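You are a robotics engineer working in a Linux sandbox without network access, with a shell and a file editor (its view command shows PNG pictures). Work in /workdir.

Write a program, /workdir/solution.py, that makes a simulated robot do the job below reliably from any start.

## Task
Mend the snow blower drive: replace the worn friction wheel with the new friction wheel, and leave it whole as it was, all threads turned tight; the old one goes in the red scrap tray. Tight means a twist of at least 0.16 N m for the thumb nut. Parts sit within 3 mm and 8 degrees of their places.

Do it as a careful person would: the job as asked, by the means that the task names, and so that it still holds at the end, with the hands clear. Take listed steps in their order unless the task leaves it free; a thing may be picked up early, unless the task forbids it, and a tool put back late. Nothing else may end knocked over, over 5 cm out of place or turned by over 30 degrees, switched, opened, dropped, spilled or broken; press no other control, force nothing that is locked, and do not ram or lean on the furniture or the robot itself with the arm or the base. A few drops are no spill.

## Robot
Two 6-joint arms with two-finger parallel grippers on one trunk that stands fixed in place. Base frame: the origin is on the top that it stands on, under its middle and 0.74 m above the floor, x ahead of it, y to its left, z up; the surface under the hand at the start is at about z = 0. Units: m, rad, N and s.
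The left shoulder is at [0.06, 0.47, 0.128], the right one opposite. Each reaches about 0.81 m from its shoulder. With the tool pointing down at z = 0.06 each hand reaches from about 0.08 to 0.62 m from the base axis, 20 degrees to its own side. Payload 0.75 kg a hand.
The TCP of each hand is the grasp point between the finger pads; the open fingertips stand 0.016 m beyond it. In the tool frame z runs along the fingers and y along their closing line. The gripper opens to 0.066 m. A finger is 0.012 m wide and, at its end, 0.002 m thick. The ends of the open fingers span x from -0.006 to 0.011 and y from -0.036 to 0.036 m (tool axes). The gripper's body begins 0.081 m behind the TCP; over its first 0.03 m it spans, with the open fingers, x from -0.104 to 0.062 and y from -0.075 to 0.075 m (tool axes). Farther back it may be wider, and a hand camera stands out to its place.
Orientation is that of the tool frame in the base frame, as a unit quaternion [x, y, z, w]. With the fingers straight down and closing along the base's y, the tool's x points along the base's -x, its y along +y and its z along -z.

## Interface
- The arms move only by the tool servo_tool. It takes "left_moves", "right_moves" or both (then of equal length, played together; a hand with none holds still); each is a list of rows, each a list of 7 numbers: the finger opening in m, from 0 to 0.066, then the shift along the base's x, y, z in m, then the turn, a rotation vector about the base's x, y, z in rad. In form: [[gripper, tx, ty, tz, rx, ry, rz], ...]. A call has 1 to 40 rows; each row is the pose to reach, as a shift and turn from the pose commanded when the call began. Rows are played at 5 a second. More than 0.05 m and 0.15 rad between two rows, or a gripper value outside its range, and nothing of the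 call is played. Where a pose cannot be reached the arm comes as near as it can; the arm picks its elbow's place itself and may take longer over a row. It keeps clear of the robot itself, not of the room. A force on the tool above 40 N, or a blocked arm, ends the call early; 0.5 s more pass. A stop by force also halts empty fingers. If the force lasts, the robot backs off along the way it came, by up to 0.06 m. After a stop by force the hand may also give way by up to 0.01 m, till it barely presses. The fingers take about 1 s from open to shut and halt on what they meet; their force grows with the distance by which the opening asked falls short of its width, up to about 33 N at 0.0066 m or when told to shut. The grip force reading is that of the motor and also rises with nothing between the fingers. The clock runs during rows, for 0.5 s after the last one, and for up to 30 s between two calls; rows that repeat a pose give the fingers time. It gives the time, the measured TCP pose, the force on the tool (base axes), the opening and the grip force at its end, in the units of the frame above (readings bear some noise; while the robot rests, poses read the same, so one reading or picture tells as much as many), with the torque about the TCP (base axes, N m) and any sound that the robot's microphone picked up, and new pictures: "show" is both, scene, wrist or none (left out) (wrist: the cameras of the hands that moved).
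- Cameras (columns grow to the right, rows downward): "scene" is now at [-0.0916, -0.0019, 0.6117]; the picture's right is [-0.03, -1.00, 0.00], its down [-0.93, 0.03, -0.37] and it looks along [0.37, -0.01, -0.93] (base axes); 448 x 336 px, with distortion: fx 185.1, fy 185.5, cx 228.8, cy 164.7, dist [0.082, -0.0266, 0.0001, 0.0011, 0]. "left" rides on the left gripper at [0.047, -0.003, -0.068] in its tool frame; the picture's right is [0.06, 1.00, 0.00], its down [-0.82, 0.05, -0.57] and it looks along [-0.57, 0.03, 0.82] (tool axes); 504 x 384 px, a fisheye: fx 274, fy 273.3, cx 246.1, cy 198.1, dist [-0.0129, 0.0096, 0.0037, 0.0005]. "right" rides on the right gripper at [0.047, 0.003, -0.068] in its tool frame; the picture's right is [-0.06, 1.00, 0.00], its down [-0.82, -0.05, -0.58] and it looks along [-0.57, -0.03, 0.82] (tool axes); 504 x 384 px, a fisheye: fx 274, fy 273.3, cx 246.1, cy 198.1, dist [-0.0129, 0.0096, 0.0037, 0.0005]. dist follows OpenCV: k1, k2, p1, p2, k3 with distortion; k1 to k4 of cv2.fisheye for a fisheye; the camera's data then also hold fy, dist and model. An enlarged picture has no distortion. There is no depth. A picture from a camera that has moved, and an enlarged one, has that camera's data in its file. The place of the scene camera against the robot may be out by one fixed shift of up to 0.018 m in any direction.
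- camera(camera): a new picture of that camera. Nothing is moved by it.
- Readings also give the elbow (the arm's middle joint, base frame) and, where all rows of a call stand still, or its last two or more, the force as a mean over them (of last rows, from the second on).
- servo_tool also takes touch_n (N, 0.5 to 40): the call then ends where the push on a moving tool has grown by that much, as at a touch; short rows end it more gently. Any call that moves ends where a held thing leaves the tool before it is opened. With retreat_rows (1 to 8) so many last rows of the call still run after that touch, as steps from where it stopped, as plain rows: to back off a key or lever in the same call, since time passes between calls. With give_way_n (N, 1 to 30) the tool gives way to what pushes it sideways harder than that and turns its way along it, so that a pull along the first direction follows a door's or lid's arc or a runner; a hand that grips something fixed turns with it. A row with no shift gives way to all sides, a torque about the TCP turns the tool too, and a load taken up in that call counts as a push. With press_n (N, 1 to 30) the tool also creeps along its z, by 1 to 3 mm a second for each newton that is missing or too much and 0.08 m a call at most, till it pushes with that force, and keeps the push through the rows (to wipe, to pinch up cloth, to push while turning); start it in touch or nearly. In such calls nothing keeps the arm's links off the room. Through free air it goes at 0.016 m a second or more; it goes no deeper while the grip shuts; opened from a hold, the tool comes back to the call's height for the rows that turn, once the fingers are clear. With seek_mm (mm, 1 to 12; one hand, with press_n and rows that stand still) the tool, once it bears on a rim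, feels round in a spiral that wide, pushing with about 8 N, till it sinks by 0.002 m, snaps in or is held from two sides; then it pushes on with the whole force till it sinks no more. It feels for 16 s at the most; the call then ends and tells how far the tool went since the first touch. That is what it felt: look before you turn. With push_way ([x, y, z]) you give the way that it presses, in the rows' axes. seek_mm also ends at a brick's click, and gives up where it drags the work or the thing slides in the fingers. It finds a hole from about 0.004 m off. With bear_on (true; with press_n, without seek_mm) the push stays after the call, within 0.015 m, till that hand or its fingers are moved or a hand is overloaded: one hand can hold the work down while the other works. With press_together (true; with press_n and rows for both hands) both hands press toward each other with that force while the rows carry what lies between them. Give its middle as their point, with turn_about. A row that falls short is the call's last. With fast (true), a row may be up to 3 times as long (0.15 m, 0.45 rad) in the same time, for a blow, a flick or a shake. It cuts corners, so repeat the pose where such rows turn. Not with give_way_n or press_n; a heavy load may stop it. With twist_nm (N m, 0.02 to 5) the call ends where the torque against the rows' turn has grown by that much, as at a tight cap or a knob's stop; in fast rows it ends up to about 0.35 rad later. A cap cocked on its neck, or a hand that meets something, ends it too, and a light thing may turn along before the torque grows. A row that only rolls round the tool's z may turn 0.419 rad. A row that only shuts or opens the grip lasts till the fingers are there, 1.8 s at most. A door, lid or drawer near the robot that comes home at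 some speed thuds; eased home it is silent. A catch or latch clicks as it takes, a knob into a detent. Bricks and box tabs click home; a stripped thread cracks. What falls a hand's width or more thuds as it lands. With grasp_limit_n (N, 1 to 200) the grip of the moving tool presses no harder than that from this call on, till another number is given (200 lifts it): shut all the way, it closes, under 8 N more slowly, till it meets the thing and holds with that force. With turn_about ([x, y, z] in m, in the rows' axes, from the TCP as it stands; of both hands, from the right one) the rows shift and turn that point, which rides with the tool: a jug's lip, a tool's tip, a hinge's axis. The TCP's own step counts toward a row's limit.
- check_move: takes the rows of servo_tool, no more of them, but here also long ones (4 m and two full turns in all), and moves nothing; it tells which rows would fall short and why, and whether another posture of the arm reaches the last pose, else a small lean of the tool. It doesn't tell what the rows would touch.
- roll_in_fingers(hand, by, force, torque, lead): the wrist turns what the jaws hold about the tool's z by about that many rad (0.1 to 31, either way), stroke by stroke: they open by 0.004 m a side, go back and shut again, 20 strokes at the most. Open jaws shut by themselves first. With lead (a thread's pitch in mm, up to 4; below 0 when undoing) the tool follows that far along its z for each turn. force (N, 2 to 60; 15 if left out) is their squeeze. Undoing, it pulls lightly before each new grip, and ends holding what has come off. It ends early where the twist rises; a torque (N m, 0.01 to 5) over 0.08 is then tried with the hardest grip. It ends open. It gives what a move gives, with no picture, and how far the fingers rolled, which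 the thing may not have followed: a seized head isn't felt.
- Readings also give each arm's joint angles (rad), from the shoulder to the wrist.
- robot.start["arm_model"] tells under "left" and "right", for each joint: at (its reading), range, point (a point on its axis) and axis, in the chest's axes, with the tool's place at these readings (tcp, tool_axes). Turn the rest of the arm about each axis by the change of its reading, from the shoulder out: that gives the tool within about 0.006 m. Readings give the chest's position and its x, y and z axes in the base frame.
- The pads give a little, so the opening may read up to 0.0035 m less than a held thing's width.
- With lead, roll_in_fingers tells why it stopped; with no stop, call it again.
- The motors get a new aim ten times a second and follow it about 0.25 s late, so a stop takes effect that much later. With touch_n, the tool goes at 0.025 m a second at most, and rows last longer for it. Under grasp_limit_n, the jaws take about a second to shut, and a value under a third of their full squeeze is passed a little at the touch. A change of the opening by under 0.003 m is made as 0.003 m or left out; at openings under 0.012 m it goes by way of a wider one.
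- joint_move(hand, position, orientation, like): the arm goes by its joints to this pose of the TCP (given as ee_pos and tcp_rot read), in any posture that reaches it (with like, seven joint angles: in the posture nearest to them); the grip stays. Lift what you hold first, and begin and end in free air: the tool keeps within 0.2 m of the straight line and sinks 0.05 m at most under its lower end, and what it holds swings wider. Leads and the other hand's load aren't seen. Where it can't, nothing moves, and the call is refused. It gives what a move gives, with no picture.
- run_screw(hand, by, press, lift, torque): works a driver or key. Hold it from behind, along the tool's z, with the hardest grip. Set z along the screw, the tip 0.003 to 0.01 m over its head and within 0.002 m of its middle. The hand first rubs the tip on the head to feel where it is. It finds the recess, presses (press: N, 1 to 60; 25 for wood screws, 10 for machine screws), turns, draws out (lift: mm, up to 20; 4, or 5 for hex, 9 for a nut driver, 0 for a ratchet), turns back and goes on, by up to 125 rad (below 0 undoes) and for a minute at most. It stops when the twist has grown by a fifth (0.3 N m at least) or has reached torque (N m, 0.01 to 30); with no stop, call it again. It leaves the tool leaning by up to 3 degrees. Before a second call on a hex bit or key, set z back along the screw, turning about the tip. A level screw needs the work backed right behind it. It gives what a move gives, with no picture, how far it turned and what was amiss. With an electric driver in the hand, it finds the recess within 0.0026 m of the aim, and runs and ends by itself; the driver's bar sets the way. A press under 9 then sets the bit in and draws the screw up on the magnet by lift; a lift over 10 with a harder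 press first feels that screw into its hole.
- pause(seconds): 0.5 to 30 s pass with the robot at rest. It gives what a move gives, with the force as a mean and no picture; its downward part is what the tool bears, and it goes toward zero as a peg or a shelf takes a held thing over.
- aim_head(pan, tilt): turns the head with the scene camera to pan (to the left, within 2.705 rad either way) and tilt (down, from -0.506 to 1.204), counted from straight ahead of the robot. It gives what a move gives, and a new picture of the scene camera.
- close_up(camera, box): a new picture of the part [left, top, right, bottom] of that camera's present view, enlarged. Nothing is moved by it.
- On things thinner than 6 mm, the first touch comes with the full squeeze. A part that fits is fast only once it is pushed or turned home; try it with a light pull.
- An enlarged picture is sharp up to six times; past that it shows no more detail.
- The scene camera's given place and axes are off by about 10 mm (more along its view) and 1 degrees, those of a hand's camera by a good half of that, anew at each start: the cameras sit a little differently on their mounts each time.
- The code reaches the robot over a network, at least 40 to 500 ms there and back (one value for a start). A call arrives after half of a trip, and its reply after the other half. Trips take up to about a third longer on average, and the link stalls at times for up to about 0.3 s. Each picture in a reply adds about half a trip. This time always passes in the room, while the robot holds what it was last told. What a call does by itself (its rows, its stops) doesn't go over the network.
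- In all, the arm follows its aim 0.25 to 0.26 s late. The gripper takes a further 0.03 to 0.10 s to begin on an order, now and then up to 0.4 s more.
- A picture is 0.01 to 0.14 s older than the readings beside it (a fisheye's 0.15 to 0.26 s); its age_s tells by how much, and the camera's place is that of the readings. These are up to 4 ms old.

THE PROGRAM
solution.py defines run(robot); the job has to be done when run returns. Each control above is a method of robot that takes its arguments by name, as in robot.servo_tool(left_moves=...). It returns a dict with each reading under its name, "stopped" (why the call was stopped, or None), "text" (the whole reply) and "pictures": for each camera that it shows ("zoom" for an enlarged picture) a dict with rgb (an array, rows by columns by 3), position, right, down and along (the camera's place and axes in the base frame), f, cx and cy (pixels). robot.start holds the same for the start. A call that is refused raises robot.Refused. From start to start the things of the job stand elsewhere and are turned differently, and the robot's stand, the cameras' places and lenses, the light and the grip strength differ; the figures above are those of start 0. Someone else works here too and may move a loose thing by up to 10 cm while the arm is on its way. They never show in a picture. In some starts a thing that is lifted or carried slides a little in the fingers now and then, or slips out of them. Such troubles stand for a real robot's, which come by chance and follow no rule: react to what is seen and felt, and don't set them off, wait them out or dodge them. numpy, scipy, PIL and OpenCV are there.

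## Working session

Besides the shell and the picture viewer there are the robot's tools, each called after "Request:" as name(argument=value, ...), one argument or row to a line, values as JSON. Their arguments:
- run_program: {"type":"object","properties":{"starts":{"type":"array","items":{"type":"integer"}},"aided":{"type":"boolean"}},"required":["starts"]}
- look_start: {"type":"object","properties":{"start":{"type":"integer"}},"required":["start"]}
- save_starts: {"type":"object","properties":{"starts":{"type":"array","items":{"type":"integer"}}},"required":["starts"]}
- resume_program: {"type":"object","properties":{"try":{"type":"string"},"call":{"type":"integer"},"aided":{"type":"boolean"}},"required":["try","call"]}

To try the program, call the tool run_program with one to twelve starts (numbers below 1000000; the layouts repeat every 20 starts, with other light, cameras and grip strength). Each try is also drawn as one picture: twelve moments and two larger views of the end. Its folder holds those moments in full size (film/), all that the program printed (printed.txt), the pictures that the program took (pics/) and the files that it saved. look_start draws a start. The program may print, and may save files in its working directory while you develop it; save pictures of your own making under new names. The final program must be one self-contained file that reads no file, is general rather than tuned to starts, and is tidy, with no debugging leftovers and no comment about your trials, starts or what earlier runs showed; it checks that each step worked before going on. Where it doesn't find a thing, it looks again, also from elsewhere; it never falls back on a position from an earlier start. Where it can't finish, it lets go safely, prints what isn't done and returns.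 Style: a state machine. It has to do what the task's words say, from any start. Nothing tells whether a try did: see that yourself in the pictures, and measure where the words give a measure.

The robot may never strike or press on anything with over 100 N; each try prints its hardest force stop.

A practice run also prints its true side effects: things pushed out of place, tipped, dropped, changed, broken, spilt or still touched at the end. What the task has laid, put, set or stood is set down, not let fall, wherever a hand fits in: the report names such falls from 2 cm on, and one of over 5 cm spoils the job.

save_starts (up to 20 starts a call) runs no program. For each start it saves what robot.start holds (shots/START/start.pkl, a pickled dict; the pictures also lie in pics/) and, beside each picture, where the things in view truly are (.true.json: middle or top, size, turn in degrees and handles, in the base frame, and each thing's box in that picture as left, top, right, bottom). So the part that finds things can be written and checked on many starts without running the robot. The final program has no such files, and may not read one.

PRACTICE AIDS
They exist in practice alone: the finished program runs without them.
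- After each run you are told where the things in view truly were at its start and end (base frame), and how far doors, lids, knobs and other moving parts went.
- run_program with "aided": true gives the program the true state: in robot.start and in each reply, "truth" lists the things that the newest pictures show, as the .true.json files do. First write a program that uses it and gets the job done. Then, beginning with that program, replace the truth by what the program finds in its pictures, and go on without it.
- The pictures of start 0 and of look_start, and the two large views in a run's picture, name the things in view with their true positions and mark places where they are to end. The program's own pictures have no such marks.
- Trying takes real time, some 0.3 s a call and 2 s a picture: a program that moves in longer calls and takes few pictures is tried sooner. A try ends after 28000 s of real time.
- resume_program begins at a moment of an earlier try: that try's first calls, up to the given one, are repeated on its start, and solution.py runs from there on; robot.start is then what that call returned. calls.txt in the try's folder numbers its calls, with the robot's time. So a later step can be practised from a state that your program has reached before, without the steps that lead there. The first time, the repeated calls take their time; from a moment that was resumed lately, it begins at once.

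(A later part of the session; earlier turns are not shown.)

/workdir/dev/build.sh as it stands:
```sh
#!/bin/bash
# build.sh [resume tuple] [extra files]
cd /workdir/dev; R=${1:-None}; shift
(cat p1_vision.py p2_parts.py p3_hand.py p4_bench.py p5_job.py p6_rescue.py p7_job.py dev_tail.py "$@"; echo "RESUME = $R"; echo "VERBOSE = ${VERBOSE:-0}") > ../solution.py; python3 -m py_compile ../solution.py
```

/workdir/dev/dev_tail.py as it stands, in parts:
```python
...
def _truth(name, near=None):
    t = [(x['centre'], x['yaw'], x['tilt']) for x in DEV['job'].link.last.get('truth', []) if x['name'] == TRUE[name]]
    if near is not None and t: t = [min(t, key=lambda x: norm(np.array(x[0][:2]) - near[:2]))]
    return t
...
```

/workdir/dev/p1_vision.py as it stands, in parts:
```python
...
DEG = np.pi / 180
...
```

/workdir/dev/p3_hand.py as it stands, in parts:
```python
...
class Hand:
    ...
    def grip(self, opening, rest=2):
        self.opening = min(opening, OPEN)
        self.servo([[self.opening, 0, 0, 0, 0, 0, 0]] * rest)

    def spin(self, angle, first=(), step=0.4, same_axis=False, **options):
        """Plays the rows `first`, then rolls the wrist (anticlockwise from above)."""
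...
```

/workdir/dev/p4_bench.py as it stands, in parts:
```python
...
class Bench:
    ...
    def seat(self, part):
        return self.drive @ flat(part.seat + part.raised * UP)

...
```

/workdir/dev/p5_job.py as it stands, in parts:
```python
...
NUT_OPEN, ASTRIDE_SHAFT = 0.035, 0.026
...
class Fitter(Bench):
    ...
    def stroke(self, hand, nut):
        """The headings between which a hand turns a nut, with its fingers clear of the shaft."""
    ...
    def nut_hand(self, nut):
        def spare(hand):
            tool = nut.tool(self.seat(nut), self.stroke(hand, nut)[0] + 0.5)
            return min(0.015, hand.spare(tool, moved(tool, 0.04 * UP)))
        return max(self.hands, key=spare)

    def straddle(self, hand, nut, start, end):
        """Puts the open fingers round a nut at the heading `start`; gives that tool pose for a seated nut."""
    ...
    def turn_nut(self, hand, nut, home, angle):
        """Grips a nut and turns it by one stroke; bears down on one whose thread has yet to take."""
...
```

Request:
run_program(
  starts=[200,201,202,203,204,205,206,207,208,209,210,211],
)

```text
start 200: the program ran to its end; ended at 1707 s after 867 calls; force stops 0; side effects: none; picture: runs/060_start200/film.png
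truly, at the start (base frame, m): new friction wheel middle [0.067, -0.276, 0.012], turned 172.0 degrees; clamp plate middle [0.29, -0.1, 0.061], turned -90.0 degrees; thumb nut middle [0.34, -0.1, 0.073], turned -90.0 degrees; thumb nut middle [0.265, -0.057, 0.073], turned -90.0 degrees; thumb nut middle [0.265, -0.143, 0.073], turned -90.0 degrees; ball bearing middle [0.29, -0.1, 0.111], turned -90.0 degrees; worn friction wheel middle [0.29, -0.1, 0.062], turned -90.0 degrees; scrap top [0.28, 0.17, 0.004], turned -90.0 degrees; red scrap tray middle [0.28, 0.17, 0.013], turned -90.0 degrees; leaflet middle [0.534, 0.114, 0.133], turned -82.0 degrees
truly, at the end (base frame, m): new friction wheel middle [0.29, -0.1, 0.062], turned -89.0 degrees; clamp plate middle [0.289, -0.1, 0.061], turned -90.0 degrees; thumb nut middle [0.34, -0.1, 0.073], turned -163.0 degrees; thumb nut middle [0.265, -0.057, 0.073], turned -172.0 degrees; thumb nut middle [0.265, -0.143, 0.073], turned -115.0 degrees; ball bearing middle [0.29, -0.1, 0.111], turned -93.0 degrees; worn friction wheel middle [0.283, 0.171, 0.016], turned -69.0 degrees; scrap top [0.28, 0.17, 0.004], turned -90.0 degrees; red scrap tray middle [0.28, 0.17, 0.013], turned -90.0 degrees
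The new friction wheel is on, the drive is whole and tight, and the worn wheel is in the scrap tray.

start 201: the program ran to its end; ended at 1509 s after 852 calls; force stops 0; side effects: none; picture: runs/060_start201/film.png
truly, at the start (base frame, m): new friction wheel middle [0.189, -0.258, 0.012], turned 61.0 degrees; clamp plate middle [0.29, 0.0, 0.061], turned -90.0 degrees; thumb nut middle [0.34, 0.0, 0.073], turned -90.0 degrees; thumb nut middle [0.265, 0.043, 0.073], turned -90.0 degrees; thumb nut middle [0.265, -0.043, 0.073], turned -90.0 degrees; ball bearing middle [0.29, 0.0, 0.111], turned -90.0 degrees; worn friction wheel middle [0.29, 0.0, 0.062], turned -90.0 degrees; scrap top [0.28, 0.27, 0.004], turned -90.0 degrees; leaflet middle [0.516, 0.14, 0.133], turned -87.0 degrees; red scrap tray middle [0.28, 0.27, 0.013], turned -90.0 degrees
truly, at the end (base frame, m): new friction wheel middle [0.29, -0.001, 0.062], turned 30.0 degrees; clamp plate middle [0.29, -0.001, 0.061], turned -90.0 degrees; thumb nut middle [0.34, 0.0, 0.073], turned -68.0 degrees; thumb nut middle [0.265, 0.043, 0.073], turned -116.0 degrees; thumb nut middle [0.265, -0.043, 0.073], turned -90.0 degrees; ball bearing middle [0.29, 0.0, 0.111], turned -90.0 degrees; worn friction wheel middle [0.28, 0.269, 0.016], turned -121.0 degrees; scrap top [0.28, 0.27, 0.004], turned -90.0 degrees; red scrap tray middle [0.28, 0.27, 0.013], turned -90.0 degrees
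While trying to pull the bearing off: the bearing slipped out of the fingers.
While trying to take the thumb nuts off: the thumb nut slipped out of the fingers.
The new friction wheel is on, the drive is whole and tight, and the worn wheel is in the scrap tray.

start 202: the program ran to its end; ended at 1486 s after 843 calls; force stops 0; side effects: none; picture: runs/060_start202/film.png
truly, at the start (base frame, m): new friction wheel middle [0.423, -0.23, 0.012], turned -14.0 degrees; clamp plate middle [0.29, -0.05, 0.061], turned -90.0 degrees; thumb nut middle [0.34, -0.05, 0.073], turned -90.0 degrees; thumb nut middle [0.265, -0.007, 0.073], turned -90.0 degrees; thumb nut middle [0.265, -0.093, 0.073], turned -90.0 degrees; ball bearing middle [0.29, -0.05, 0.111], turned -90.0 degrees; worn friction wheel middle [0.29, -0.05, 0.062], turned -90.0 degrees; scrap top [0.28, 0.22, 0.004], turned -90.0 degrees; leaflet middle [0.522, 0.105, 0.133], turned -82.0 degrees; red scrap tray middle [0.28, 0.22, 0.013], turned -90.0 degrees
truly, at the end (base frame, m): new friction wheel middle [0.29, -0.05, 0.062], turned 31.0 degrees; clamp plate middle [0.29, -0.05, 0.061], turned -90.0 degrees; thumb nut middle [0.34, -0.05, 0.073], turned 178.0 degrees; thumb nut middle [0.265, -0.007, 0.073], turned -174.0 degrees; thumb nut middle [0.265, -0.093, 0.073], turned -127.0 degrees; ball bearing middle [0.29, -0.05, 0.111], turned -91.0 degrees; worn friction wheel middle [0.281, 0.217, 0.016], turned -70.0 degrees; scrap top [0.28, 0.22, 0.004], turned -90.0 degrees; red scrap tray middle [0.28, 0.22, 0.013], turned -90.0 degrees
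The new friction wheel is on, the drive is whole and tight, and the worn wheel is in the scrap tray.

start 203: the program ran to its end; ended at 1583 s after 887 calls; force stops 0; side effects: none; picture: runs/060_start203/film.png
truly, at the start (base frame, m): new friction wheel middle [0.183, -0.149, 0.012], turned -76.0 degrees; clamp plate middle [0.34, -0.1, 0.061], turned -90.0 degrees; thumb nut middle [0.39, -0.1, 0.073], turned -90.0 degrees; thumb nut middle [0.315, -0.057, 0.073], turned -90.0 degrees; thumb nut middle [0.315, -0.143, 0.073], turned -90.0 degrees; ball bearing middle [0.34, -0.1, 0.111], turned -90.0 degrees; worn friction wheel middle [0.34, -0.1, 0.062], turned -90.0 degrees; scrap top [0.33, 0.17, 0.004], turned -90.0 degrees; red scrap tray middle [0.33, 0.17, 0.013], turned -90.0 degrees; leaflet middle [0.554, 0.122, 0.133], turned -94.0 degrees
truly, at the end (base frame, m): new friction wheel middle [0.34, -0.101, 0.062], turned 29.0 degrees; clamp plate middle [0.34, -0.1, 0.061], turned -90.0 degrees; thumb nut middle [0.39, -0.1, 0.073], turned -166.0 degrees; thumb nut middle [0.315, -0.057, 0.073], turned -71.0 degrees; thumb nut middle [0.315, -0.143, 0.073], turned -138.0 degrees; ball bearing middle [0.34, -0.1, 0.111], turned -89.0 degrees; worn friction wheel middle [0.322, 0.166, 0.016], turned -84.0 degrees; scrap top [0.33, 0.17, 0.004], turned -90.0 degrees; red scrap tray middle [0.33, 0.17, 0.013], turned -90.0 degrees
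While trying to screw the thumb nuts on tight: the thumb nut has moved.
The new friction wheel is on, the drive is whole and tight, and the worn wheel is in the scrap tray.

start 204: the program ran to its end; ended at 1784 s after 872 calls; force stops 0; side effects: none; picture: runs/060_start204/film.png
truly, at the start (base frame, m): new friction wheel middle [0.192, -0.284, 0.012], turned -155.0 degrees; clamp plate middle [0.24, 0.0, 0.061], turned -90.0 degrees; thumb nut middle [0.29, 0.0, 0.073], turned -90.0 degrees; thumb nut middle [0.215, 0.043, 0.073], turned -90.0 degrees; thumb nut middle [0.215, -0.043, 0.073], turned -90.0 degrees; ball bearing middle [0.24, 0.0, 0.111], turned -90.0 degrees; worn friction wheel middle [0.24, 0.0, 0.062], turned -90.0 degrees; scrap top [0.23, 0.27, 0.004], turned -90.0 degrees; leaflet middle [0.463, 0.149, 0.133], turned -88.0 degrees; red scrap tray middle [0.23, 0.27, 0.013], turned -90.0 degrees
truly, at the end (base frame, m): new friction wheel middle [0.24, 0.0, 0.062], turned -91.0 degrees; clamp plate middle [0.24, -0.001, 0.061], turned 149.0 degrees; thumb nut middle [0.29, 0.0, 0.073], turned -114.0 degrees; thumb nut middle [0.215, 0.043, 0.073], turned -120.0 degrees; thumb nut middle [0.215, -0.043, 0.073], turned -114.0 degrees; ball bearing middle [0.24, 0.0, 0.111], turned -89.0 degrees; worn friction wheel middle [0.231, 0.269, 0.016], turned -109.0 degrees; scrap top [0.23, 0.27, 0.004], turned -90.0 degrees; red scrap tray middle [0.23, 0.27, 0.013], turned -90.0 degrees; leaflet middle [0.463, 0.149, 0.133], turned -88.0 degrees
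While trying to put the clamp plate on: the clamp plate has moved.
The new friction wheel is on, the drive is whole and tight, and the worn wheel is in the scrap tray.

start 205: the program ran to its end; ended at 1533 s after 896 calls; force stops 0; side effects: none; picture: runs/060_start205/film.png
truly, at the start (base frame, m): new friction wheel middle [0.147, -0.174, 0.012], turned -158.0 degrees; clamp plate middle [0.29, 0.05, 0.061], turned -90.0 degrees; thumb nut middle [0.34, 0.05, 0.073], turned -90.0 degrees; thumb nut middle [0.265, 0.093, 0.073], turned -90.0 degrees; thumb nut middle [0.265, 0.007, 0.073], turned -90.0 degrees; ball bearing middle [0.29, 0.05, 0.111], turned -90.0 degrees; worn friction wheel middle [0.29, 0.05, 0.062], turned -90.0 degrees; scrap top [0.28, 0.32, 0.004], turned -90.0 degrees; leaflet middle [0.552, 0.269, 0.133], turned -89.0 degrees; red scrap tray middle [0.28, 0.32, 0.013], turned -90.0 degrees
truly, at the end (base frame, m): new friction wheel middle [0.29, 0.051, 0.062], turned 150.0 degrees; clamp plate middle [0.289, 0.05, 0.061], turned -90.0 degrees; thumb nut middle [0.34, 0.05, 0.073], turned 42.0 degrees; thumb nut middle [0.265, 0.093, 0.073], turned -123.0 degrees; thumb nut middle [0.265, 0.007, 0.073], turned -118.0 degrees; ball bearing middle [0.29, 0.05, 0.111], turned -91.0 degrees; worn friction wheel middle [0.28, 0.321, 0.016], turned -30.0 degrees; scrap top [0.28, 0.32, 0.004], turned -90.0 degrees; red scrap tray middle [0.28, 0.32, 0.013], turned -90.0 degrees; leaflet middle [0.552, 0.269, 0.133], turned -89.0 degrees
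The new friction wheel is on, the drive is whole and tight, and the worn wheel is in the scrap tray.

start 206: the program ran to its end; ended at 1714 s after 874 calls; force stops 0; side effects: none; picture: runs/060_start206/film.png
truly, at the start (base frame, m): new friction wheel middle [0.193, -0.207, 0.012], turned -52.0 degrees; clamp plate middle [0.24, 0.0, 0.061], turned -90.0 degrees; thumb nut middle [0.29, 0.0, 0.073], turned -90.0 degrees; thumb nut middle [0.215, 0.043, 0.073], turned -90.0 degrees; thumb nut middle [0.215, -0.043, 0.073], turned -90.0 degrees; ball bearing middle [0.24, 0.0, 0.111], turned -90.0 degrees; worn friction wheel middle [0.24, 0.0, 0.062], turned -90.0 degrees; scrap top [0.23, 0.27, 0.004], turned -90.0 degrees; leaflet middle [0.483, 0.251, 0.133], turned -86.0 degrees; red scrap tray middle [0.23, 0.27, 0.013], turned -90.0 degrees
truly, at the end (base frame, m): new friction wheel middle [0.24, 0.0, 0.062], turned -90.0 degrees; clamp plate middle [0.24, 0.001, 0.061], turned -89.0 degrees; thumb nut middle [0.29, 0.0, 0.073], turned 136.0 degrees; thumb nut middle [0.215, 0.043, 0.073], turned -172.0 degrees; thumb nut middle [0.215, -0.043, 0.073], turned -106.0 degrees; ball bearing middle [0.24, 0.0, 0.111], turned -93.0 degrees; worn friction wheel middle [0.23, 0.273, 0.016], turned -99.0 degrees; scrap top [0.23, 0.27, 0.004], turned -90.0 degrees; red scrap tray middle [0.23, 0.27, 0.013], turned -90.0 degrees; leaflet middle [0.483, 0.251, 0.133], turned -86.0 degrees
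While trying to screw the thumb nuts on tight: the thumb nut has moved.
The new friction wheel is on, the drive is whole and tight, and the worn wheel is in the scrap tray.

start 207: the program ran to its end; ended at 1526 s after 852 calls; force stops 0; side effects: none; picture: runs/060_start207/film.png
truly, at the start (base frame, m): new friction wheel middle [0.236, -0.288, 0.012], turned 33.0 degrees; clamp plate middle [0.29, 0.0, 0.061], turned -90.0 degrees; thumb nut middle [0.34, 0.0, 0.073], turned -90.0 degrees; thumb nut middle [0.265, 0.043, 0.073], turned -90.0 degrees; thumb nut middle [0.265, -0.043, 0.073], turned -90.0 degrees; ball bearing middle [0.29, 0.0, 0.111], turned -90.0 degrees; worn friction wheel middle [0.29, 0.0, 0.062], turned -90.0 degrees; scrap top [0.28, 0.27, 0.004], turned -90.0 degrees; leaflet middle [0.506, 0.214, 0.133], turned -86.0 degrees; red scrap tray middle [0.28, 0.27, 0.013], turned -90.0 degrees
truly, at the end (base frame, m): new friction wheel middle [0.29, -0.001, 0.062], turned 30.0 degrees; clamp plate middle [0.29, -0.001, 0.061], turned -90.0 degrees; thumb nut middle [0.34, 0.0, 0.073], turned -56.0 degrees; thumb nut middle [0.265, 0.043, 0.073], turned -109.0 degrees; thumb nut middle [0.265, -0.043, 0.073], turned -96.0 degrees; ball bearing middle [0.29, 0.0, 0.111], turned -89.0 degrees; worn friction wheel middle [0.279, 0.264, 0.016], turned -132.0 degrees; scrap top [0.28, 0.27, 0.004], turned -90.0 degrees; red scrap tray middle [0.28, 0.27, 0.013], turned -90.0 degrees; leaflet middle [0.506, 0.214, 0.133], turned -86.0 degrees
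The new friction wheel is on, the drive is whole and tight, and the worn wheel is in the scrap tray.

start 208: the program ran to its end; ended at 1674 s after 914 calls; force stops 0; side effects: none; picture: runs/060_start208/film.png
truly, at the start (base frame, m): new friction wheel middle [0.335, -0.183, 0.012], turned -32.0 degrees; clamp plate middle [0.19, -0.05, 0.061], turned -90.0 degrees; thumb nut middle [0.24, -0.05, 0.073], turned -90.0 degrees; thumb nut middle [0.165, -0.007, 0.073], turned -90.0 degrees; thumb nut middle [0.165, -0.093, 0.073], turned -90.0 degrees; ball bearing middle [0.19, -0.05, 0.111], turned -90.0 degrees; worn friction wheel middle [0.19, -0.05, 0.062], turned -90.0 degrees; scrap top [0.18, 0.22, 0.004], turned -90.0 degrees; leaflet middle [0.425, 0.247, 0.133], turned -81.0 degrees; red scrap tray middle [0.18, 0.22, 0.013], turned -90.0 degrees
truly, at the end (base frame, m): new friction wheel middle [0.19, -0.05, 0.062], turned 31.0 degrees; clamp plate middle [0.189, -0.05, 0.061], turned -90.0 degrees; thumb nut middle [0.24, -0.05, 0.073], turned 103.0 degrees; thumb nut middle [0.165, -0.007, 0.073], turned -106.0 degrees; thumb nut middle [0.165, -0.093, 0.073], turned -124.0 degrees; ball bearing middle [0.19, -0.05, 0.111], turned 128.0 degrees; worn friction wheel middle [0.181, 0.222, 0.016], turned -179.0 degrees; scrap top [0.18, 0.22, 0.004], turned -90.0 degrees; leaflet middle [0.425, 0.247, 0.133], turned -81.0 degrees; red scrap tray middle [0.18, 0.22, 0.013], turned -90.0 degrees
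While trying to pull the bearing off: the bearing slipped out of the fingers.
While trying to put the clamp plate on: the clamp plate slipped out of the fingers.
The new friction wheel is on, the drive is whole and tight, and the worn wheel is in the scrap tray.

start 209: the program ran to its end; ended at 1714 s after 895 calls; force stops 0; side effects: none; picture: runs/060_start209/film.png
truly, at the start (base frame, m): new friction wheel middle [0.207, -0.291, 0.012], turned -125.0 degrees; clamp plate middle [0.29, 0.05, 0.061], turned -90.0 degrees; thumb nut middle [0.34, 0.05, 0.073], turned -90.0 degrees; thumb nut middle [0.265, 0.093, 0.073], turned -90.0 degrees; thumb nut middle [0.265, 0.007, 0.073], turned -90.0 degrees; ball bearing middle [0.29, 0.05, 0.111], turned -90.0 degrees; worn friction wheel middle [0.29, 0.05, 0.062], turned -90.0 degrees; scrap top [0.28, 0.32, 0.004], turned -90.0 degrees; red scrap tray middle [0.28, 0.32, 0.013], turned -90.0 degrees; leaflet middle [0.54, 0.291, 0.133], turned -89.0 degrees
truly, at the end (base frame, m): new friction wheel middle [0.29, 0.05, 0.062], turned 31.0 degrees; clamp plate middle [0.29, 0.05, 0.061], turned -89.0 degrees; thumb nut middle [0.34, 0.05, 0.073], turned 29.0 degrees; thumb nut middle [0.265, 0.093, 0.073], turned -132.0 degrees; thumb nut middle [0.265, 0.007, 0.073], turned -104.0 degrees; ball bearing middle [0.29, 0.05, 0.111], turned -88.0 degrees; worn friction wheel middle [0.277, 0.319, 0.016], turned -101.0 degrees; scrap top [0.28, 0.32, 0.004], turned -90.0 degrees; red scrap tray middle [0.28, 0.32, 0.013], turned -90.0 degrees; leaflet middle [0.54, 0.291, 0.133], turned -89.0 degrees
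While trying to put the clamp plate on: the clamp plate slipped out of the fingers.
The new friction wheel is on, the drive is whole and tight, and the worn wheel is in the scrap tray.

start 210: the program ran to its end; ended at 1602 s after 885 calls; force stops 0; side effects: none; picture: runs/060_start210/film.png
truly, at the start (base frame, m): new friction wheel middle [0.088, -0.245, 0.012], turned 174.0 degrees; clamp plate middle [0.24, 0.0, 0.061], turned -90.0 degrees; thumb nut middle [0.29, 0.0, 0.073], turned -90.0 degrees; thumb nut middle [0.215, 0.043, 0.073], turned -90.0 degrees; thumb nut middle [0.215, -0.043, 0.073], turned -90.0 degrees; ball bearing middle [0.24, 0.0, 0.111], turned -90.0 degrees; worn friction wheel middle [0.24, 0.0, 0.062], turned -90.0 degrees; scrap top [0.23, 0.27, 0.004], turned -90.0 degrees; leaflet middle [0.478, 0.259, 0.133], turned -87.0 degrees; red scrap tray middle [0.23, 0.27, 0.013], turned -90.0 degrees
truly, at the end (base frame, m): new friction wheel middle [0.24, 0.0, 0.062], turned 150.0 degrees; clamp plate middle [0.24, 0.001, 0.061], turned -90.0 degrees; thumb nut middle [0.29, 0.0, 0.073], turned 154.0 degrees; thumb nut middle [0.215, 0.043, 0.073], turned -107.0 degrees; thumb nut middle [0.215, -0.043, 0.073], turned -112.0 degrees; ball bearing middle [0.24, 0.0, 0.111], turned -90.0 degrees; worn friction wheel middle [0.23, 0.273, 0.016], turned -99.0 degrees; scrap top [0.23, 0.27, 0.004], turned -90.0 degrees; red scrap tray middle [0.23, 0.27, 0.013], turned -90.0 degrees; leaflet middle [0.478, 0.259, 0.133], turned -87.0 degrees
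While trying to put the new wheel on: the new wheel has moved.
The new friction wheel is on, the drive is whole and tight, and the worn wheel is in the scrap tray.

start 211: the program ran to its end; ended at 1564 s after 894 calls; force stops 0; side effects: none; picture: runs/060_start211/film.png
truly, at the start (base frame, m): new friction wheel middle [0.218, -0.355, 0.012], turned -75.0 degrees; clamp plate middle [0.24, 0.0, 0.061], turned -90.0 degrees; thumb nut middle [0.29, 0.0, 0.073], turned -90.0 degrees; thumb nut middle [0.215, 0.043, 0.073], turned -90.0 degrees; thumb nut middle [0.215, -0.043, 0.073], turned -90.0 degrees; ball bearing middle [0.24, 0.0, 0.111], turned -90.0 degrees; worn friction wheel middle [0.24, 0.0, 0.062], turned -90.0 degrees; scrap top [0.23, 0.27, 0.004], turned -90.0 degrees; red scrap tray middle [0.23, 0.27, 0.013], turned -90.0 degrees; leaflet middle [0.503, 0.316, 0.133], turned -89.0 degrees
truly, at the end (base frame, m): new friction wheel middle [0.24, 0.0, 0.062], turned 30.0 degrees; clamp plate middle [0.24, -0.001, 0.061], turned -90.0 degrees; thumb nut middle [0.29, 0.0, 0.073], turned 164.0 degrees; thumb nut middle [0.215, 0.043, 0.073], turned 49.0 degrees; thumb nut middle [0.215, -0.043, 0.073], turned 163.0 degrees; ball bearing middle [0.24, 0.0, 0.111], turned -89.0 degrees; worn friction wheel middle [0.227, 0.269, 0.016], turned -90.0 degrees; scrap top [0.23, 0.27, 0.004], turned -90.0 degrees; leaflet middle [0.503, 0.316, 0.133], turned -89.0 degrees; red scrap tray middle [0.23, 0.27, 0.013], turned -90.0 degrees
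While trying to screw the thumb nuts on tight: the thumb nut has moved.
The new friction wheel is on, the drive is whole and tight, and the worn wheel is in the scrap tray.
```

```bash
cd /workdir/dev; python3 - <<'E'
import glob,re,numpy as np
fin=[];free=[];back=[]
for d in sorted(glob.glob('/workdir/runs/05[189]_start*')):
    L=[l for l in open(d+'/notes.txt') if re.match(r'\d+ (twist|state|stroke)',l)]
    for a,b,c in zip(L,L[1:],L[2:]):
        if ' state ' in c and ' twist ' in b and ' twist ' in a:
            fin.append(float(a.split()[2]))
            y=[float(re.findall(r'\], (-?[\d.]+), \d+\)',x)[0]) for x in (a,b) if re.findall(r'\], (-?[\d.]+), \d+\)',x)]
            if len(y)==2: back.append((y[1]-y[0]+180)%360-180)
    free+=[float(l.split()[2]) for l in L if ' twist ' in l and ' left 0 ' in l or ' twist ' in l and ' left 1 ' in l]
print(len(fin),np.percentile(fin,[0,5,50,95,100]),'free',np.percentile(free,[5,50,95,100]),'back',np.unique(back,return_counts=True))
E
cat > x10.py <<'E'


def experiment(job):
    for nut in job.nuts:
        hand = job.nut_hand(nut)
        low, high = job.stroke(hand, nut)
        home = job.straddle(hand, nut, low, high)
        job.turn_nut(hand, nut, home, 0.0)
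        out = []
        for k in range(16):
            hand.spin(3 * DEG, same_axis=True)
            t = _truth('thumb nut', job.seat(nut)[:3, 3])
            out.append('%.2f/%s' % (-hand.twist, int(t[0][1]) if t else '?'))
        print(hand.side, *out)
        hand.grip(NUT_OPEN)
E
grep -h "INSPECT" ../runs/059_start15[05]/notes.txt | cut -c1-60; ./build.sh "(59,159,877)" x10.py
```

```text
105 [0.41 0.42 0.53 0.63 0.82] free [0.01  0.05  0.112 0.25 ] back (array([0., 1.]), array([93, 12]))
857 state === INSPECT t=1724 wall=647
0:SURVEY 30:PULL_BEARIN 61:UNDO_NUTS 148:UNDO_NUTS 229:UNDO_
856 state === INSPECT t=1622 wall=623
0:SURVEY 28:PULL_BEARIN 63:UNDO_NUTS 150:UNDO_NUTS 226:UNDO_
```

Request:
resume_program(
  try="runs/059_start159",
  call=877,
  aided=true,
)

```text
start 159: the program ran to its end; ended at 1805 s after 102 calls; force stops 0; side effects: friction wheel is still touched; fw nut2 is still touched; picture: runs/061_start159/film.png
truly, at the start (base frame, m): new friction wheel middle [0.095, -0.174, 0.012], turned -64.0 degrees; clamp plate middle [0.24, -0.1, 0.061], turned -90.0 degrees; thumb nut middle [0.29, -0.1, 0.073], turned -90.0 degrees; thumb nut middle [0.215, -0.057, 0.073], turned -90.0 degrees; thumb nut middle [0.215, -0.143, 0.073], turned -90.0 degrees; ball bearing middle [0.24, -0.1, 0.111], turned -90.0 degrees; worn friction wheel middle [0.24, -0.1, 0.062], turned -90.0 degrees; scrap top [0.23, 0.17, 0.004], turned -90.0 degrees; leaflet middle [0.496, 0.141, 0.133], turned -90.0 degrees; red scrap tray middle [0.23, 0.17, 0.013], turned -90.0 degrees
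truly, at the end (base frame, m): new friction wheel middle [0.24, -0.1, 0.062], turned 30.0 degrees; clamp plate middle [0.24, -0.101, 0.061], turned -90.0 degrees; thumb nut middle [0.29, -0.1, 0.073], turned -89.0 degrees; thumb nut middle [0.215, -0.057, 0.073], turned 97.0 degrees; thumb nut middle [0.215, -0.143, 0.073], turned 65.0 degrees; ball bearing middle [0.24, -0.1, 0.111], turned -93.0 degrees; worn friction wheel middle [0.228, 0.17, 0.016], turned 109.0 degrees; scrap top [0.23, 0.17, 0.004], turned -90.0 degrees; red scrap tray middle [0.23, 0.17, 0.013], turned -90.0 degrees; leaflet middle [0.504, 0.147, 0.133], turned -88.0 degrees
right 0.29/-133 0.37/-130 0.34/-128 0.34/-125 0.29/-122 0.28/-119 0.24/-116 0.19/-113 0.15/-110 0.13/-107 0.14/-103 0.11/-101 0.11/-98 0.10/-95 0.13/-92 0.09/-89
right 0.36/51 0.32/55 0.30/58 0.27/60 0.22/64 0.20/67 0.17/69 0.12/73 0.11/75 0.05/78 0.07/81 0.05/84 0.07/88 0.09/91 0.04/94 0.06/97
right 0.26/32 0.31/35 0.40/37 0.36/40 0.37/43 0.28/46 0.24/49 0.17/52 0.16/55 0.10/58 0.08/61 0.09/64 0.07/68 0.10/70 0.06/74 0.10/77
```

```bash
cd /workdir/dev; ./final.sh; cmp ../solution.py final_v5.py && echo same
```

```text
1909 ../solution.py
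unused: ['fit_bearing', 'fit_plate', 'fit_wheel', 'give_up', 'inspect', 'lift_plate', 'pull_bearing', 'push_bearing', 'recover', 'retrieve', 'scrap_wheel', 'screw_nuts', 'survey', 'undo_nuts']
ends {'hand'}
same
```

Request:
run_program(
  starts=[212,213,214,215,216,217,218,219,225,229,233,237],
)

```text
start 212: the program ran to its end; ended at 1696 s after 1008 calls; force stops 0; side effects: none; picture: runs/062_start212/film.png
truly, at the start (base frame, m): new friction wheel middle [0.222, -0.208, 0.012], turned 115.0 degrees; clamp plate middle [0.34, -0.05, 0.061], turned -90.0 degrees; thumb nut middle [0.39, -0.05, 0.073], turned -90.0 degrees; thumb nut middle [0.315, -0.007, 0.073], turned -90.0 degrees; thumb nut middle [0.315, -0.093, 0.073], turned -90.0 degrees; ball bearing middle [0.34, -0.05, 0.111], turned -90.0 degrees; worn friction wheel middle [0.34, -0.05, 0.062], turned -90.0 degrees; scrap top [0.33, 0.22, 0.004], turned -90.0 degrees; red scrap tray middle [0.33, 0.22, 0.013], turned -90.0 degrees; leaflet middle [0.585, 0.123, 0.133], turned -97.0 degrees
truly, at the end (base frame, m): new friction wheel middle [0.34, -0.051, 0.062], turned 150.0 degrees; clamp plate middle [0.34, -0.051, 0.061], turned -90.0 degrees; thumb nut middle [0.39, -0.05, 0.073], turned -81.0 degrees; thumb nut middle [0.315, -0.007, 0.073], turned -174.0 degrees; thumb nut middle [0.315, -0.093, 0.073], turned -106.0 degrees; ball bearing middle [0.34, -0.05, 0.111], turned -90.0 degrees; worn friction wheel middle [0.33, 0.22, 0.016], turned -52.0 degrees; scrap top [0.33, 0.22, 0.004], turned -90.0 degrees; red scrap tray middle [0.33, 0.22, 0.013], turned -90.0 degrees
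While trying to put the worn wheel in the scrap tray: the worn wheel slipped out of the fingers.
While trying to screw the thumb nuts on tight: the thumb nut slipped out of the fingers.
While trying to put the bearing on: the bearing slipped out of the fingers.
The new friction wheel is on, the drive is whole and tight, and the worn wheel is in the scrap tray.

start 213: the program ran to its end; ended at 1814 s after 877 calls; force stops 0; side effects: none; picture: runs/062_start213/film.png
truly, at the start (base frame, m): new friction wheel middle [0.235, -0.223, 0.012], turned -36.0 degrees; clamp plate middle [0.29, 0.05, 0.061], turned -90.0 degrees; thumb nut middle [0.34, 0.05, 0.073], turned -90.0 degrees; thumb nut middle [0.265, 0.093, 0.073], turned -90.0 degrees; thumb nut middle [0.265, 0.007, 0.073], turned -90.0 degrees; ball bearing middle [0.29, 0.05, 0.111], turned -90.0 degrees; worn friction wheel middle [0.29, 0.05, 0.062], turned -90.0 degrees; scrap top [0.28, 0.32, 0.004], turned -90.0 degrees; red scrap tray middle [0.28, 0.32, 0.013], turned -90.0 degrees; leaflet middle [0.532, 0.342, 0.133], turned -80.0 degrees
truly, at the end (base frame, m): new friction wheel middle [0.29, 0.05, 0.062], turned 150.0 degrees; clamp plate middle [0.29, 0.049, 0.061], turned -90.0 degrees; thumb nut middle [0.34, 0.05, 0.073], turned -3.0 degrees; thumb nut middle [0.265, 0.093, 0.073], turned -131.0 degrees; thumb nut middle [0.265, 0.007, 0.073], turned -118.0 degrees; ball bearing middle [0.29, 0.05, 0.111], turned -90.0 degrees; worn friction wheel middle [0.278, 0.318, 0.016], turned -111.0 degrees; scrap top [0.28, 0.32, 0.004], turned -90.0 degrees; red scrap tray middle [0.28, 0.32, 0.013], turned -90.0 degrees; leaflet middle [0.532,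 0.342, 0.133], turned -80.0 degrees
The new friction wheel is on, the drive is whole and tight, and the worn wheel is in the scrap tray.

start 214: the program ran to its end; ended at 1626 s after 846 calls; force stops 0; side effects: none; picture: runs/062_start214/film.png
truly, at the start (base frame, m): new friction wheel middle [0.279, -0.272, 0.012], turned -32.0 degrees; clamp plate middle [0.29, -0.05, 0.061], turned -90.0 degrees; thumb nut middle [0.34, -0.05, 0.073], turned -90.0 degrees; thumb nut middle [0.265, -0.007, 0.073], turned -90.0 degrees; thumb nut middle [0.265, -0.093, 0.073], turned -90.0 degrees; ball bearing middle [0.29, -0.05, 0.111], turned -90.0 degrees; worn friction wheel middle [0.29, -0.05, 0.062], turned -90.0 degrees; scrap top [0.28, 0.22, 0.004], turned -90.0 degrees; leaflet middle [0.524, 0.121, 0.133], turned -93.0 degrees; red scrap tray middle [0.28, 0.22, 0.013], turned -90.0 degrees
truly, at the end (base frame, m): new friction wheel middle [0.29, -0.051, 0.062], turned 30.0 degrees; clamp plate middle [0.29, -0.05, 0.061], turned -90.0 degrees; thumb nut middle [0.34, -0.05, 0.073], turned -125.0 degrees; thumb nut middle [0.265, -0.007, 0.073], turned -172.0 degrees; thumb nut middle [0.265, -0.093, 0.073], turned -38.0 degrees; ball bearing middle [0.29, -0.05, 0.111], turned -86.0 degrees; worn friction wheel middle [0.28, 0.221, 0.016], turned 40.0 degrees; scrap top [0.28, 0.22, 0.004], turned -90.0 degrees; red scrap tray middle [0.28, 0.22, 0.013], turned -90.0 degrees
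While trying to screw the thumb nuts on tight: the thumb nut is not where it was.
The new friction wheel is on, the drive is whole and tight, and the worn wheel is in the scrap tray.

start 215: the program ran to its end; ended at 1617 s after 878 calls; force stops 0; side effects: none; picture: runs/062_start215/film.png
truly, at the start (base frame, m): new friction wheel middle [0.137, -0.295, 0.012], turned -136.0 degrees; clamp plate middle [0.29, 0.05, 0.061], turned -90.0 degrees; thumb nut middle [0.34, 0.05, 0.073], turned -90.0 degrees; thumb nut middle [0.265, 0.093, 0.073], turned -90.0 degrees; thumb nut middle [0.265, 0.007, 0.073], turned -90.0 degrees; ball bearing middle [0.29, 0.05, 0.111], turned -90.0 degrees; worn friction wheel middle [0.29, 0.05, 0.062], turned -90.0 degrees; scrap top [0.28, 0.32, 0.004], turned -90.0 degrees; red scrap tray middle [0.28, 0.32, 0.013], turned -90.0 degrees; leaflet middle [0.511, 0.388, 0.133], turned -93.0 degrees
truly, at the end (base frame, m): new friction wheel middle [0.29, 0.05, 0.062], turned 31.0 degrees; clamp plate middle [0.29, 0.049, 0.061], turned -90.0 degrees; thumb nut middle [0.34, 0.05, 0.073], turned 29.0 degrees; thumb nut middle [0.265, 0.093, 0.073], turned -132.0 degrees; thumb nut middle [0.265, 0.007, 0.073], turned -114.0 degrees; ball bearing middle [0.29, 0.05, 0.111], turned -90.0 degrees; worn friction wheel middle [0.282, 0.321, 0.016], turned -59.0 degrees; scrap top [0.28, 0.32, 0.004], turned -90.0 degrees; leaflet middle [0.511, 0.388, 0.133], turned -93.0 degrees; red scrap tray middle [0.28, 0.32, 0.013], turned -90.0 degrees
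The new friction wheel is on, the drive is whole and tight, and the worn wheel is in the scrap tray.

start 216: the program ran to its end; ended at 1568 s after 877 calls; force stops 0; side effects: none; picture: runs/062_start216/film.png
truly, at the start (base frame, m): new friction wheel middle [0.101, -0.247, 0.012], turned -57.0 degrees; clamp plate middle [0.19, -0.05, 0.061], turned -90.0 degrees; thumb nut middle [0.24, -0.05, 0.073], turned -90.0 degrees; thumb nut middle [0.165, -0.007, 0.073], turned -90.0 degrees; thumb nut middle [0.165, -0.093, 0.073], turned -90.0 degrees; ball bearing middle [0.19, -0.05, 0.111], turned -90.0 degrees; worn friction wheel middle [0.19, -0.05, 0.062], turned -90.0 degrees; scrap top [0.18, 0.22, 0.004], turned -90.0 degrees; leaflet middle [0.428, 0.288, 0.133], turned -83.0 degrees; red scrap tray middle [0.18, 0.22, 0.013], turned -90.0 degrees
truly, at the end (base frame, m): new friction wheel middle [0.19, -0.05, 0.062], turned -91.0 degrees; clamp plate middle [0.19, -0.049, 0.061], turned -90.0 degrees; thumb nut middle [0.24, -0.05, 0.073], turned 26.0 degrees; thumb nut middle [0.165, -0.007, 0.073], turned -34.0 degrees; thumb nut middle [0.165, -0.093, 0.073], turned -108.0 degrees; ball bearing middle [0.19, -0.05, 0.111], turned -88.0 degrees; worn friction wheel middle [0.179, 0.222, 0.016], turned -155.0 degrees; scrap top [0.18, 0.22, 0.004], turned -90.0 degrees; leaflet middle [0.428, 0.288, 0.133], turned -83.0 degrees; red scrap tray middle [0.18, 0.22, 0.013], turned -90.0 degrees
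While trying to screw the thumb nuts on tight: the thumb nut has moved.
The new friction wheel is on, the drive is whole and tight, and the worn wheel is in the scrap tray.

start 217: the program ran to its end; ended at 1841 s after 872 calls; force stops 0; side effects: none; picture: runs/062_start217/film.png
truly, at the start (base frame, m): new friction wheel middle [0.209, -0.265, 0.012], turned 104.0 degrees; clamp plate middle [0.19, -0.05, 0.061], turned -90.0 degrees; thumb nut middle [0.24, -0.05, 0.073], turned -90.0 degrees; thumb nut middle [0.165, -0.007, 0.073], turned -90.0 degrees; thumb nut middle [0.165, -0.093, 0.073], turned -90.0 degrees; ball bearing middle [0.19, -0.05, 0.111], turned -90.0 degrees; worn friction wheel middle [0.19, -0.05, 0.062], turned -90.0 degrees; scrap top [0.18, 0.22, 0.004], turned -90.0 degrees; leaflet middle [0.391, 0.236, 0.133], turned -91.0 degrees; red scrap tray middle [0.18, 0.22, 0.013], turned -90.0 degrees
truly, at the end (base frame, m): new friction wheel middle [0.19, -0.05, 0.062], turned 29.0 degrees; clamp plate middle [0.19, -0.05, 0.061], turned -91.0 degrees; thumb nut middle [0.24, -0.05, 0.073], turned 72.0 degrees; thumb nut middle [0.165, -0.007, 0.073], turned -72.0 degrees; thumb nut middle [0.165, -0.093, 0.073], turned -140.0 degrees; ball bearing middle [0.19, -0.05, 0.111], turned -91.0 degrees; worn friction wheel middle [0.176, 0.218, 0.016], turned -131.0 degrees; scrap top [0.18, 0.22, 0.004], turned -90.0 degrees; leaflet middle [0.391, 0.236, 0.133], turned -91.0 degrees; red scrap tray middle [0.18, 0.22, 0.013], turned -90.0 degrees
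The new friction wheel is on, the drive is whole and tight, and the worn wheel is in the scrap tray.

start 218: the program ran to its end; ended at 1708 s after 848 calls; force stops 0; side effects: none; picture: runs/062_start218/film.png
truly, at the start (base frame, m): new friction wheel middle [0.092, -0.259, 0.012], turned 146.0 degrees; clamp plate middle [0.24, 0.0, 0.061], turned -90.0 degrees; thumb nut middle [0.29, 0.0, 0.073], turned -90.0 degrees; thumb nut middle [0.215, 0.043, 0.073], turned -90.0 degrees; thumb nut middle [0.215, -0.043, 0.073], turned -90.0 degrees; ball bearing middle [0.24, 0.0, 0.111], turned -90.0 degrees; worn friction wheel middle [0.24, 0.0, 0.062], turned -90.0 degrees; scrap top [0.23, 0.27, 0.004], turned -90.0 degrees; red scrap tray middle [0.23, 0.27, 0.013], turned -90.0 degrees; leaflet middle [0.481, 0.314, 0.133], turned -88.0 degrees
truly, at the end (base frame, m): new friction wheel middle [0.24, 0.0, 0.062], turned -90.0 degrees; clamp plate middle [0.24, 0.0, 0.061], turned -90.0 degrees; thumb nut middle [0.29, 0.0, 0.073], turned 39.0 degrees; thumb nut middle [0.215, 0.043, 0.073], turned 49.0 degrees; thumb nut middle [0.215, -0.043, 0.073], turned -101.0 degrees; ball bearing middle [0.24, 0.0, 0.111], turned -90.0 degrees; worn friction wheel middle [0.229, 0.27, 0.016], turned -100.0 degrees; scrap top [0.23, 0.27, 0.004], turned -90.0 degrees; leaflet middle [0.481, 0.314, 0.133], turned -88.0 degrees; red scrap tray middle [0.23, 0.27, 0.013], turned -90.0 degrees
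The new friction wheel is on, the drive is whole and tight, and the worn wheel is in the scrap tray.

start 219: the program ran to its end; ended at 1528 s after 872 calls; force stops 0; side effects: none; picture: runs/062_start219/film.png
truly, at the start (base frame, m): new friction wheel middle [0.095, -0.174, 0.012], turned -64.0 degrees; clamp plate middle [0.24, -0.1, 0.061], turned -90.0 degrees; thumb nut middle [0.29, -0.1, 0.073], turned -90.0 degrees; thumb nut middle [0.215, -0.057, 0.073], turned -90.0 degrees; thumb nut middle [0.215, -0.143, 0.073], turned -90.0 degrees; ball bearing middle [0.24, -0.1, 0.111], turned -90.0 degrees; worn friction wheel middle [0.24, -0.1, 0.062], turned -90.0 degrees; scrap top [0.23, 0.17, 0.004], turned -90.0 degrees; red scrap tray middle [0.23, 0.17, 0.013], turned -90.0 degrees
truly, at the end (base frame, m): new friction wheel middle [0.24, -0.101, 0.062], turned 30.0 degrees; clamp plate middle [0.241, -0.101, 0.061], turned -90.0 degrees; thumb nut middle [0.29, -0.1, 0.073], turned -142.0 degrees; thumb nut middle [0.215, -0.057, 0.073], turned 57.0 degrees; thumb nut middle [0.215, -0.143, 0.073], turned -117.0 degrees; ball bearing middle [0.24, -0.1, 0.111], turned -89.0 degrees; worn friction wheel middle [0.228, 0.167, 0.016], turned -81.0 degrees; scrap top [0.23, 0.17, 0.004], turned -90.0 degrees; red scrap tray middle [0.23, 0.17, 0.013], turned -90.0 degrees; leaflet middle [0.496, 0.142, 0.133], turned -90.0 degrees
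The new friction wheel is on, the drive is whole and tight, and the worn wheel is in the scrap tray.

start 225: the program ran to its end; ended at 1574 s after 858 calls; force stops 0; side effects: none; picture: runs/062_start225/film.png
truly, at the start (base frame, m): new friction wheel middle [0.147, -0.174, 0.012], turned -158.0 degrees; clamp plate middle [0.29, 0.05, 0.061], turned -90.0 degrees; thumb nut middle [0.34, 0.05, 0.073], turned -90.0 degrees; thumb nut middle [0.265, 0.093, 0.073], turned -90.0 degrees; thumb nut middle [0.265, 0.007, 0.073], turned -90.0 degrees; ball bearing middle [0.29, 0.05, 0.111], turned -90.0 degrees; worn friction wheel middle [0.29, 0.05, 0.062], turned -90.0 degrees; scrap top [0.28, 0.32, 0.004], turned -90.0 degrees; red scrap tray middle [0.28, 0.32, 0.013], turned -90.0 degrees; leaflet middle [0.552, 0.27, 0.133], turned -89.0 degrees
truly, at the end (base frame, m): new friction wheel middle [0.291, 0.05, 0.062], turned 150.0 degrees; clamp plate middle [0.29, 0.05, 0.061], turned -90.0 degrees; thumb nut middle [0.34, 0.05, 0.073], turned 60.0 degrees; thumb nut middle [0.265, 0.093, 0.073], turned -116.0 degrees; thumb nut middle [0.265, 0.007, 0.073], turned -100.0 degrees; ball bearing middle [0.29, 0.05, 0.111], turned -88.0 degrees; worn friction wheel middle [0.281, 0.322, 0.016], turned -99.0 degrees; scrap top [0.28, 0.32, 0.004], turned -90.0 degrees; red scrap tray middle [0.28, 0.32, 0.013], turned -90.0 degrees; leaflet middle [0.552, 0.27, 0.133], turned -89.0 degrees
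The new friction wheel is on, the drive is whole and tight, and the worn wheel is in the scrap tray.

start 229: the program ran to its end; ended at 1453 s after 838 calls; force stops 0; side effects: none; picture: runs/062_start229/film.png
truly, at the start (base frame, m): new friction wheel middle [0.207, -0.291, 0.012], turned -125.0 degrees; clamp plate middle [0.29, 0.05, 0.061], turned -90.0 degrees; thumb nut middle [0.34, 0.05, 0.073], turned -90.0 degrees; thumb nut middle [0.265, 0.093, 0.073], turned -90.0 degrees; thumb nut middle [0.265, 0.007, 0.073], turned -90.0 degrees; ball bearing middle [0.29, 0.05, 0.111], turned -90.0 degrees; worn friction wheel middle [0.29, 0.05, 0.062], turned -90.0 degrees; scrap top [0.28, 0.32, 0.004], turned -90.0 degrees; red scrap tray middle [0.28, 0.32, 0.013], turned -90.0 degrees; leaflet middle [0.54, 0.29, 0.133], turned -89.0 degrees
truly, at the end (base frame, m): new friction wheel middle [0.29, 0.05, 0.062], turned -89.0 degrees; clamp plate middle [0.29, 0.049, 0.061], turned -90.0 degrees; thumb nut middle [0.34, 0.05, 0.073], turned 33.0 degrees; thumb nut middle [0.265, 0.093, 0.073], turned -106.0 degrees; thumb nut middle [0.265, 0.007, 0.073], turned -81.0 degrees; ball bearing middle [0.29, 0.05, 0.111], turned -91.0 degrees; worn friction wheel middle [0.277, 0.317, 0.016], turned -100.0 degrees; scrap top [0.28, 0.32, 0.004], turned -90.0 degrees; red scrap tray middle [0.28, 0.32, 0.013], turned -90.0 degrees; leaflet middle [0.54, 0.29, 0.133], turned -89.0 degrees
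The new friction wheel is on, the drive is whole and tight, and the worn wheel is in the scrap tray.

start 233: the program ran to its end; ended at 1556 s after 888 calls; force stops 0; side effects: none; picture: runs/062_start233/film.png
truly, at the start (base frame, m): new friction wheel middle [0.235, -0.223, 0.012], turned -36.0 degrees; clamp plate middle [0.29, 0.05, 0.061], turned -90.0 degrees; thumb nut middle [0.34, 0.05, 0.073], turned -90.0 degrees; thumb nut middle [0.265, 0.093, 0.073], turned -90.0 degrees; thumb nut middle [0.265, 0.007, 0.073], turned -90.0 degrees; ball bearing middle [0.29, 0.05, 0.111], turned -90.0 degrees; worn friction wheel middle [0.29, 0.05, 0.062], turned -90.0 degrees; scrap top [0.28, 0.32, 0.004], turned -90.0 degrees; red scrap tray middle [0.28, 0.32, 0.013], turned -90.0 degrees; leaflet middle [0.532, 0.342, 0.133], turned -80.0 degrees
truly, at the end (base frame, m): new friction wheel middle [0.29, 0.05, 0.062], turned 150.0 degrees; clamp plate middle [0.29, 0.049, 0.061], turned -90.0 degrees; thumb nut middle [0.34, 0.05, 0.073], turned -1.0 degrees; thumb nut middle [0.265, 0.093, 0.073], turned 30.0 degrees; thumb nut middle [0.265, 0.007, 0.073], turned -116.0 degrees; ball bearing middle [0.29, 0.05, 0.111], turned -91.0 degrees; worn friction wheel middle [0.278, 0.318, 0.016], turned -111.0 degrees; scrap top [0.28, 0.32, 0.004], turned -90.0 degrees; red scrap tray middle [0.28, 0.32, 0.013], turned -90.0 degrees; leaflet middle [0.532, 0.342, 0.133], turned -80.0 degrees
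While trying to screw the thumb nuts on tight: the thumb nut has moved.
The new friction wheel is on, the drive is whole and tight, and the worn wheel is in the scrap tray.

start 237: the program ran to its end; ended at 795 s after 455 calls; force stops 4, the hardest at 45 N; side effects: none; picture: runs/062_start237/film.png
truly, at the start (base frame, m): new friction wheel middle [0.209, -0.265, 0.012], turned 104.0 degrees; clamp plate middle [0.19, -0.05, 0.061], turned -90.0 degrees; thumb nut middle [0.24, -0.05, 0.073], turned -90.0 degrees; thumb nut middle [0.165, -0.007, 0.073], turned -90.0 degrees; thumb nut middle [0.165, -0.093, 0.073], turned -90.0 degrees; ball bearing middle [0.19, -0.05, 0.111], turned -90.0 degrees; worn friction wheel middle [0.19, -0.05, 0.062], turned -90.0 degrees; scrap top [0.18, 0.22, 0.004], turned -90.0 degrees; leaflet middle [0.391, 0.236, 0.133], turned -91.0 degrees; red scrap tray middle [0.18, 0.22, 0.013], turned -90.0 degrees
truly, at the end (base frame, m): new friction wheel middle [0.209, -0.265, 0.012], turned 104.0 degrees; clamp plate middle [0.19, -0.05, 0.061], turned -90.0 degrees; thumb nut middle [0.339, -0.193, 0.017], turned 142.0 degrees; thumb nut middle [0.148, -0.059, 0.073], turned 167.0 degrees; thumb nut middle [0.165, -0.093, 0.073], turned -90.0 degrees; ball bearing middle [0.26, 0.519, 0.006], turned 37.0 degrees; worn friction wheel middle [0.19, -0.05, 0.062], turned -90.0 degrees; scrap top [0.18, 0.22, 0.004], turned -90.0 degrees; leaflet middle [0.391, 0.236, 0.133], turned -91.0 degrees; red scrap tray middle [0.18, 0.22, 0.013], turned -90.0 degrees
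While trying to pull the bearing off: the bearing slipped out of the fingers.
While trying to take the thumb nuts off: there is no room for the thumb nut.
While trying to take the thumb nuts off: the fingers missed the thumb nut.
While trying to take the thumb nuts off: there is no room for the thumb nut.
While trying to pick up a fallen part: the right hand was stopped on its way down.
While trying to pick up a fallen part: the right hand was stopped on its way down.
While trying to pick up a fallen part: the right hand was stopped on its way down.
While trying to pick up a fallen part: the fingers did not close on the thumb nut.
While trying to pick up a fallen part: the thumb nut is not where it was.
While trying to pick up a fallen part: the right hand was stopped on its way: stopped in row 2 (right hand): the force on the tool passed its limit at 45 N (the readings are from after the stop); the commanded pose is now the measured one.
Not done: take the thumb nuts off; lift the clamp plate off; put the worn wheel in the scrap tray; put the new wheel on; put the clamp plate on; screw the thumb nuts on tight; put the bearing on; push the bearing home; check the whole.
```

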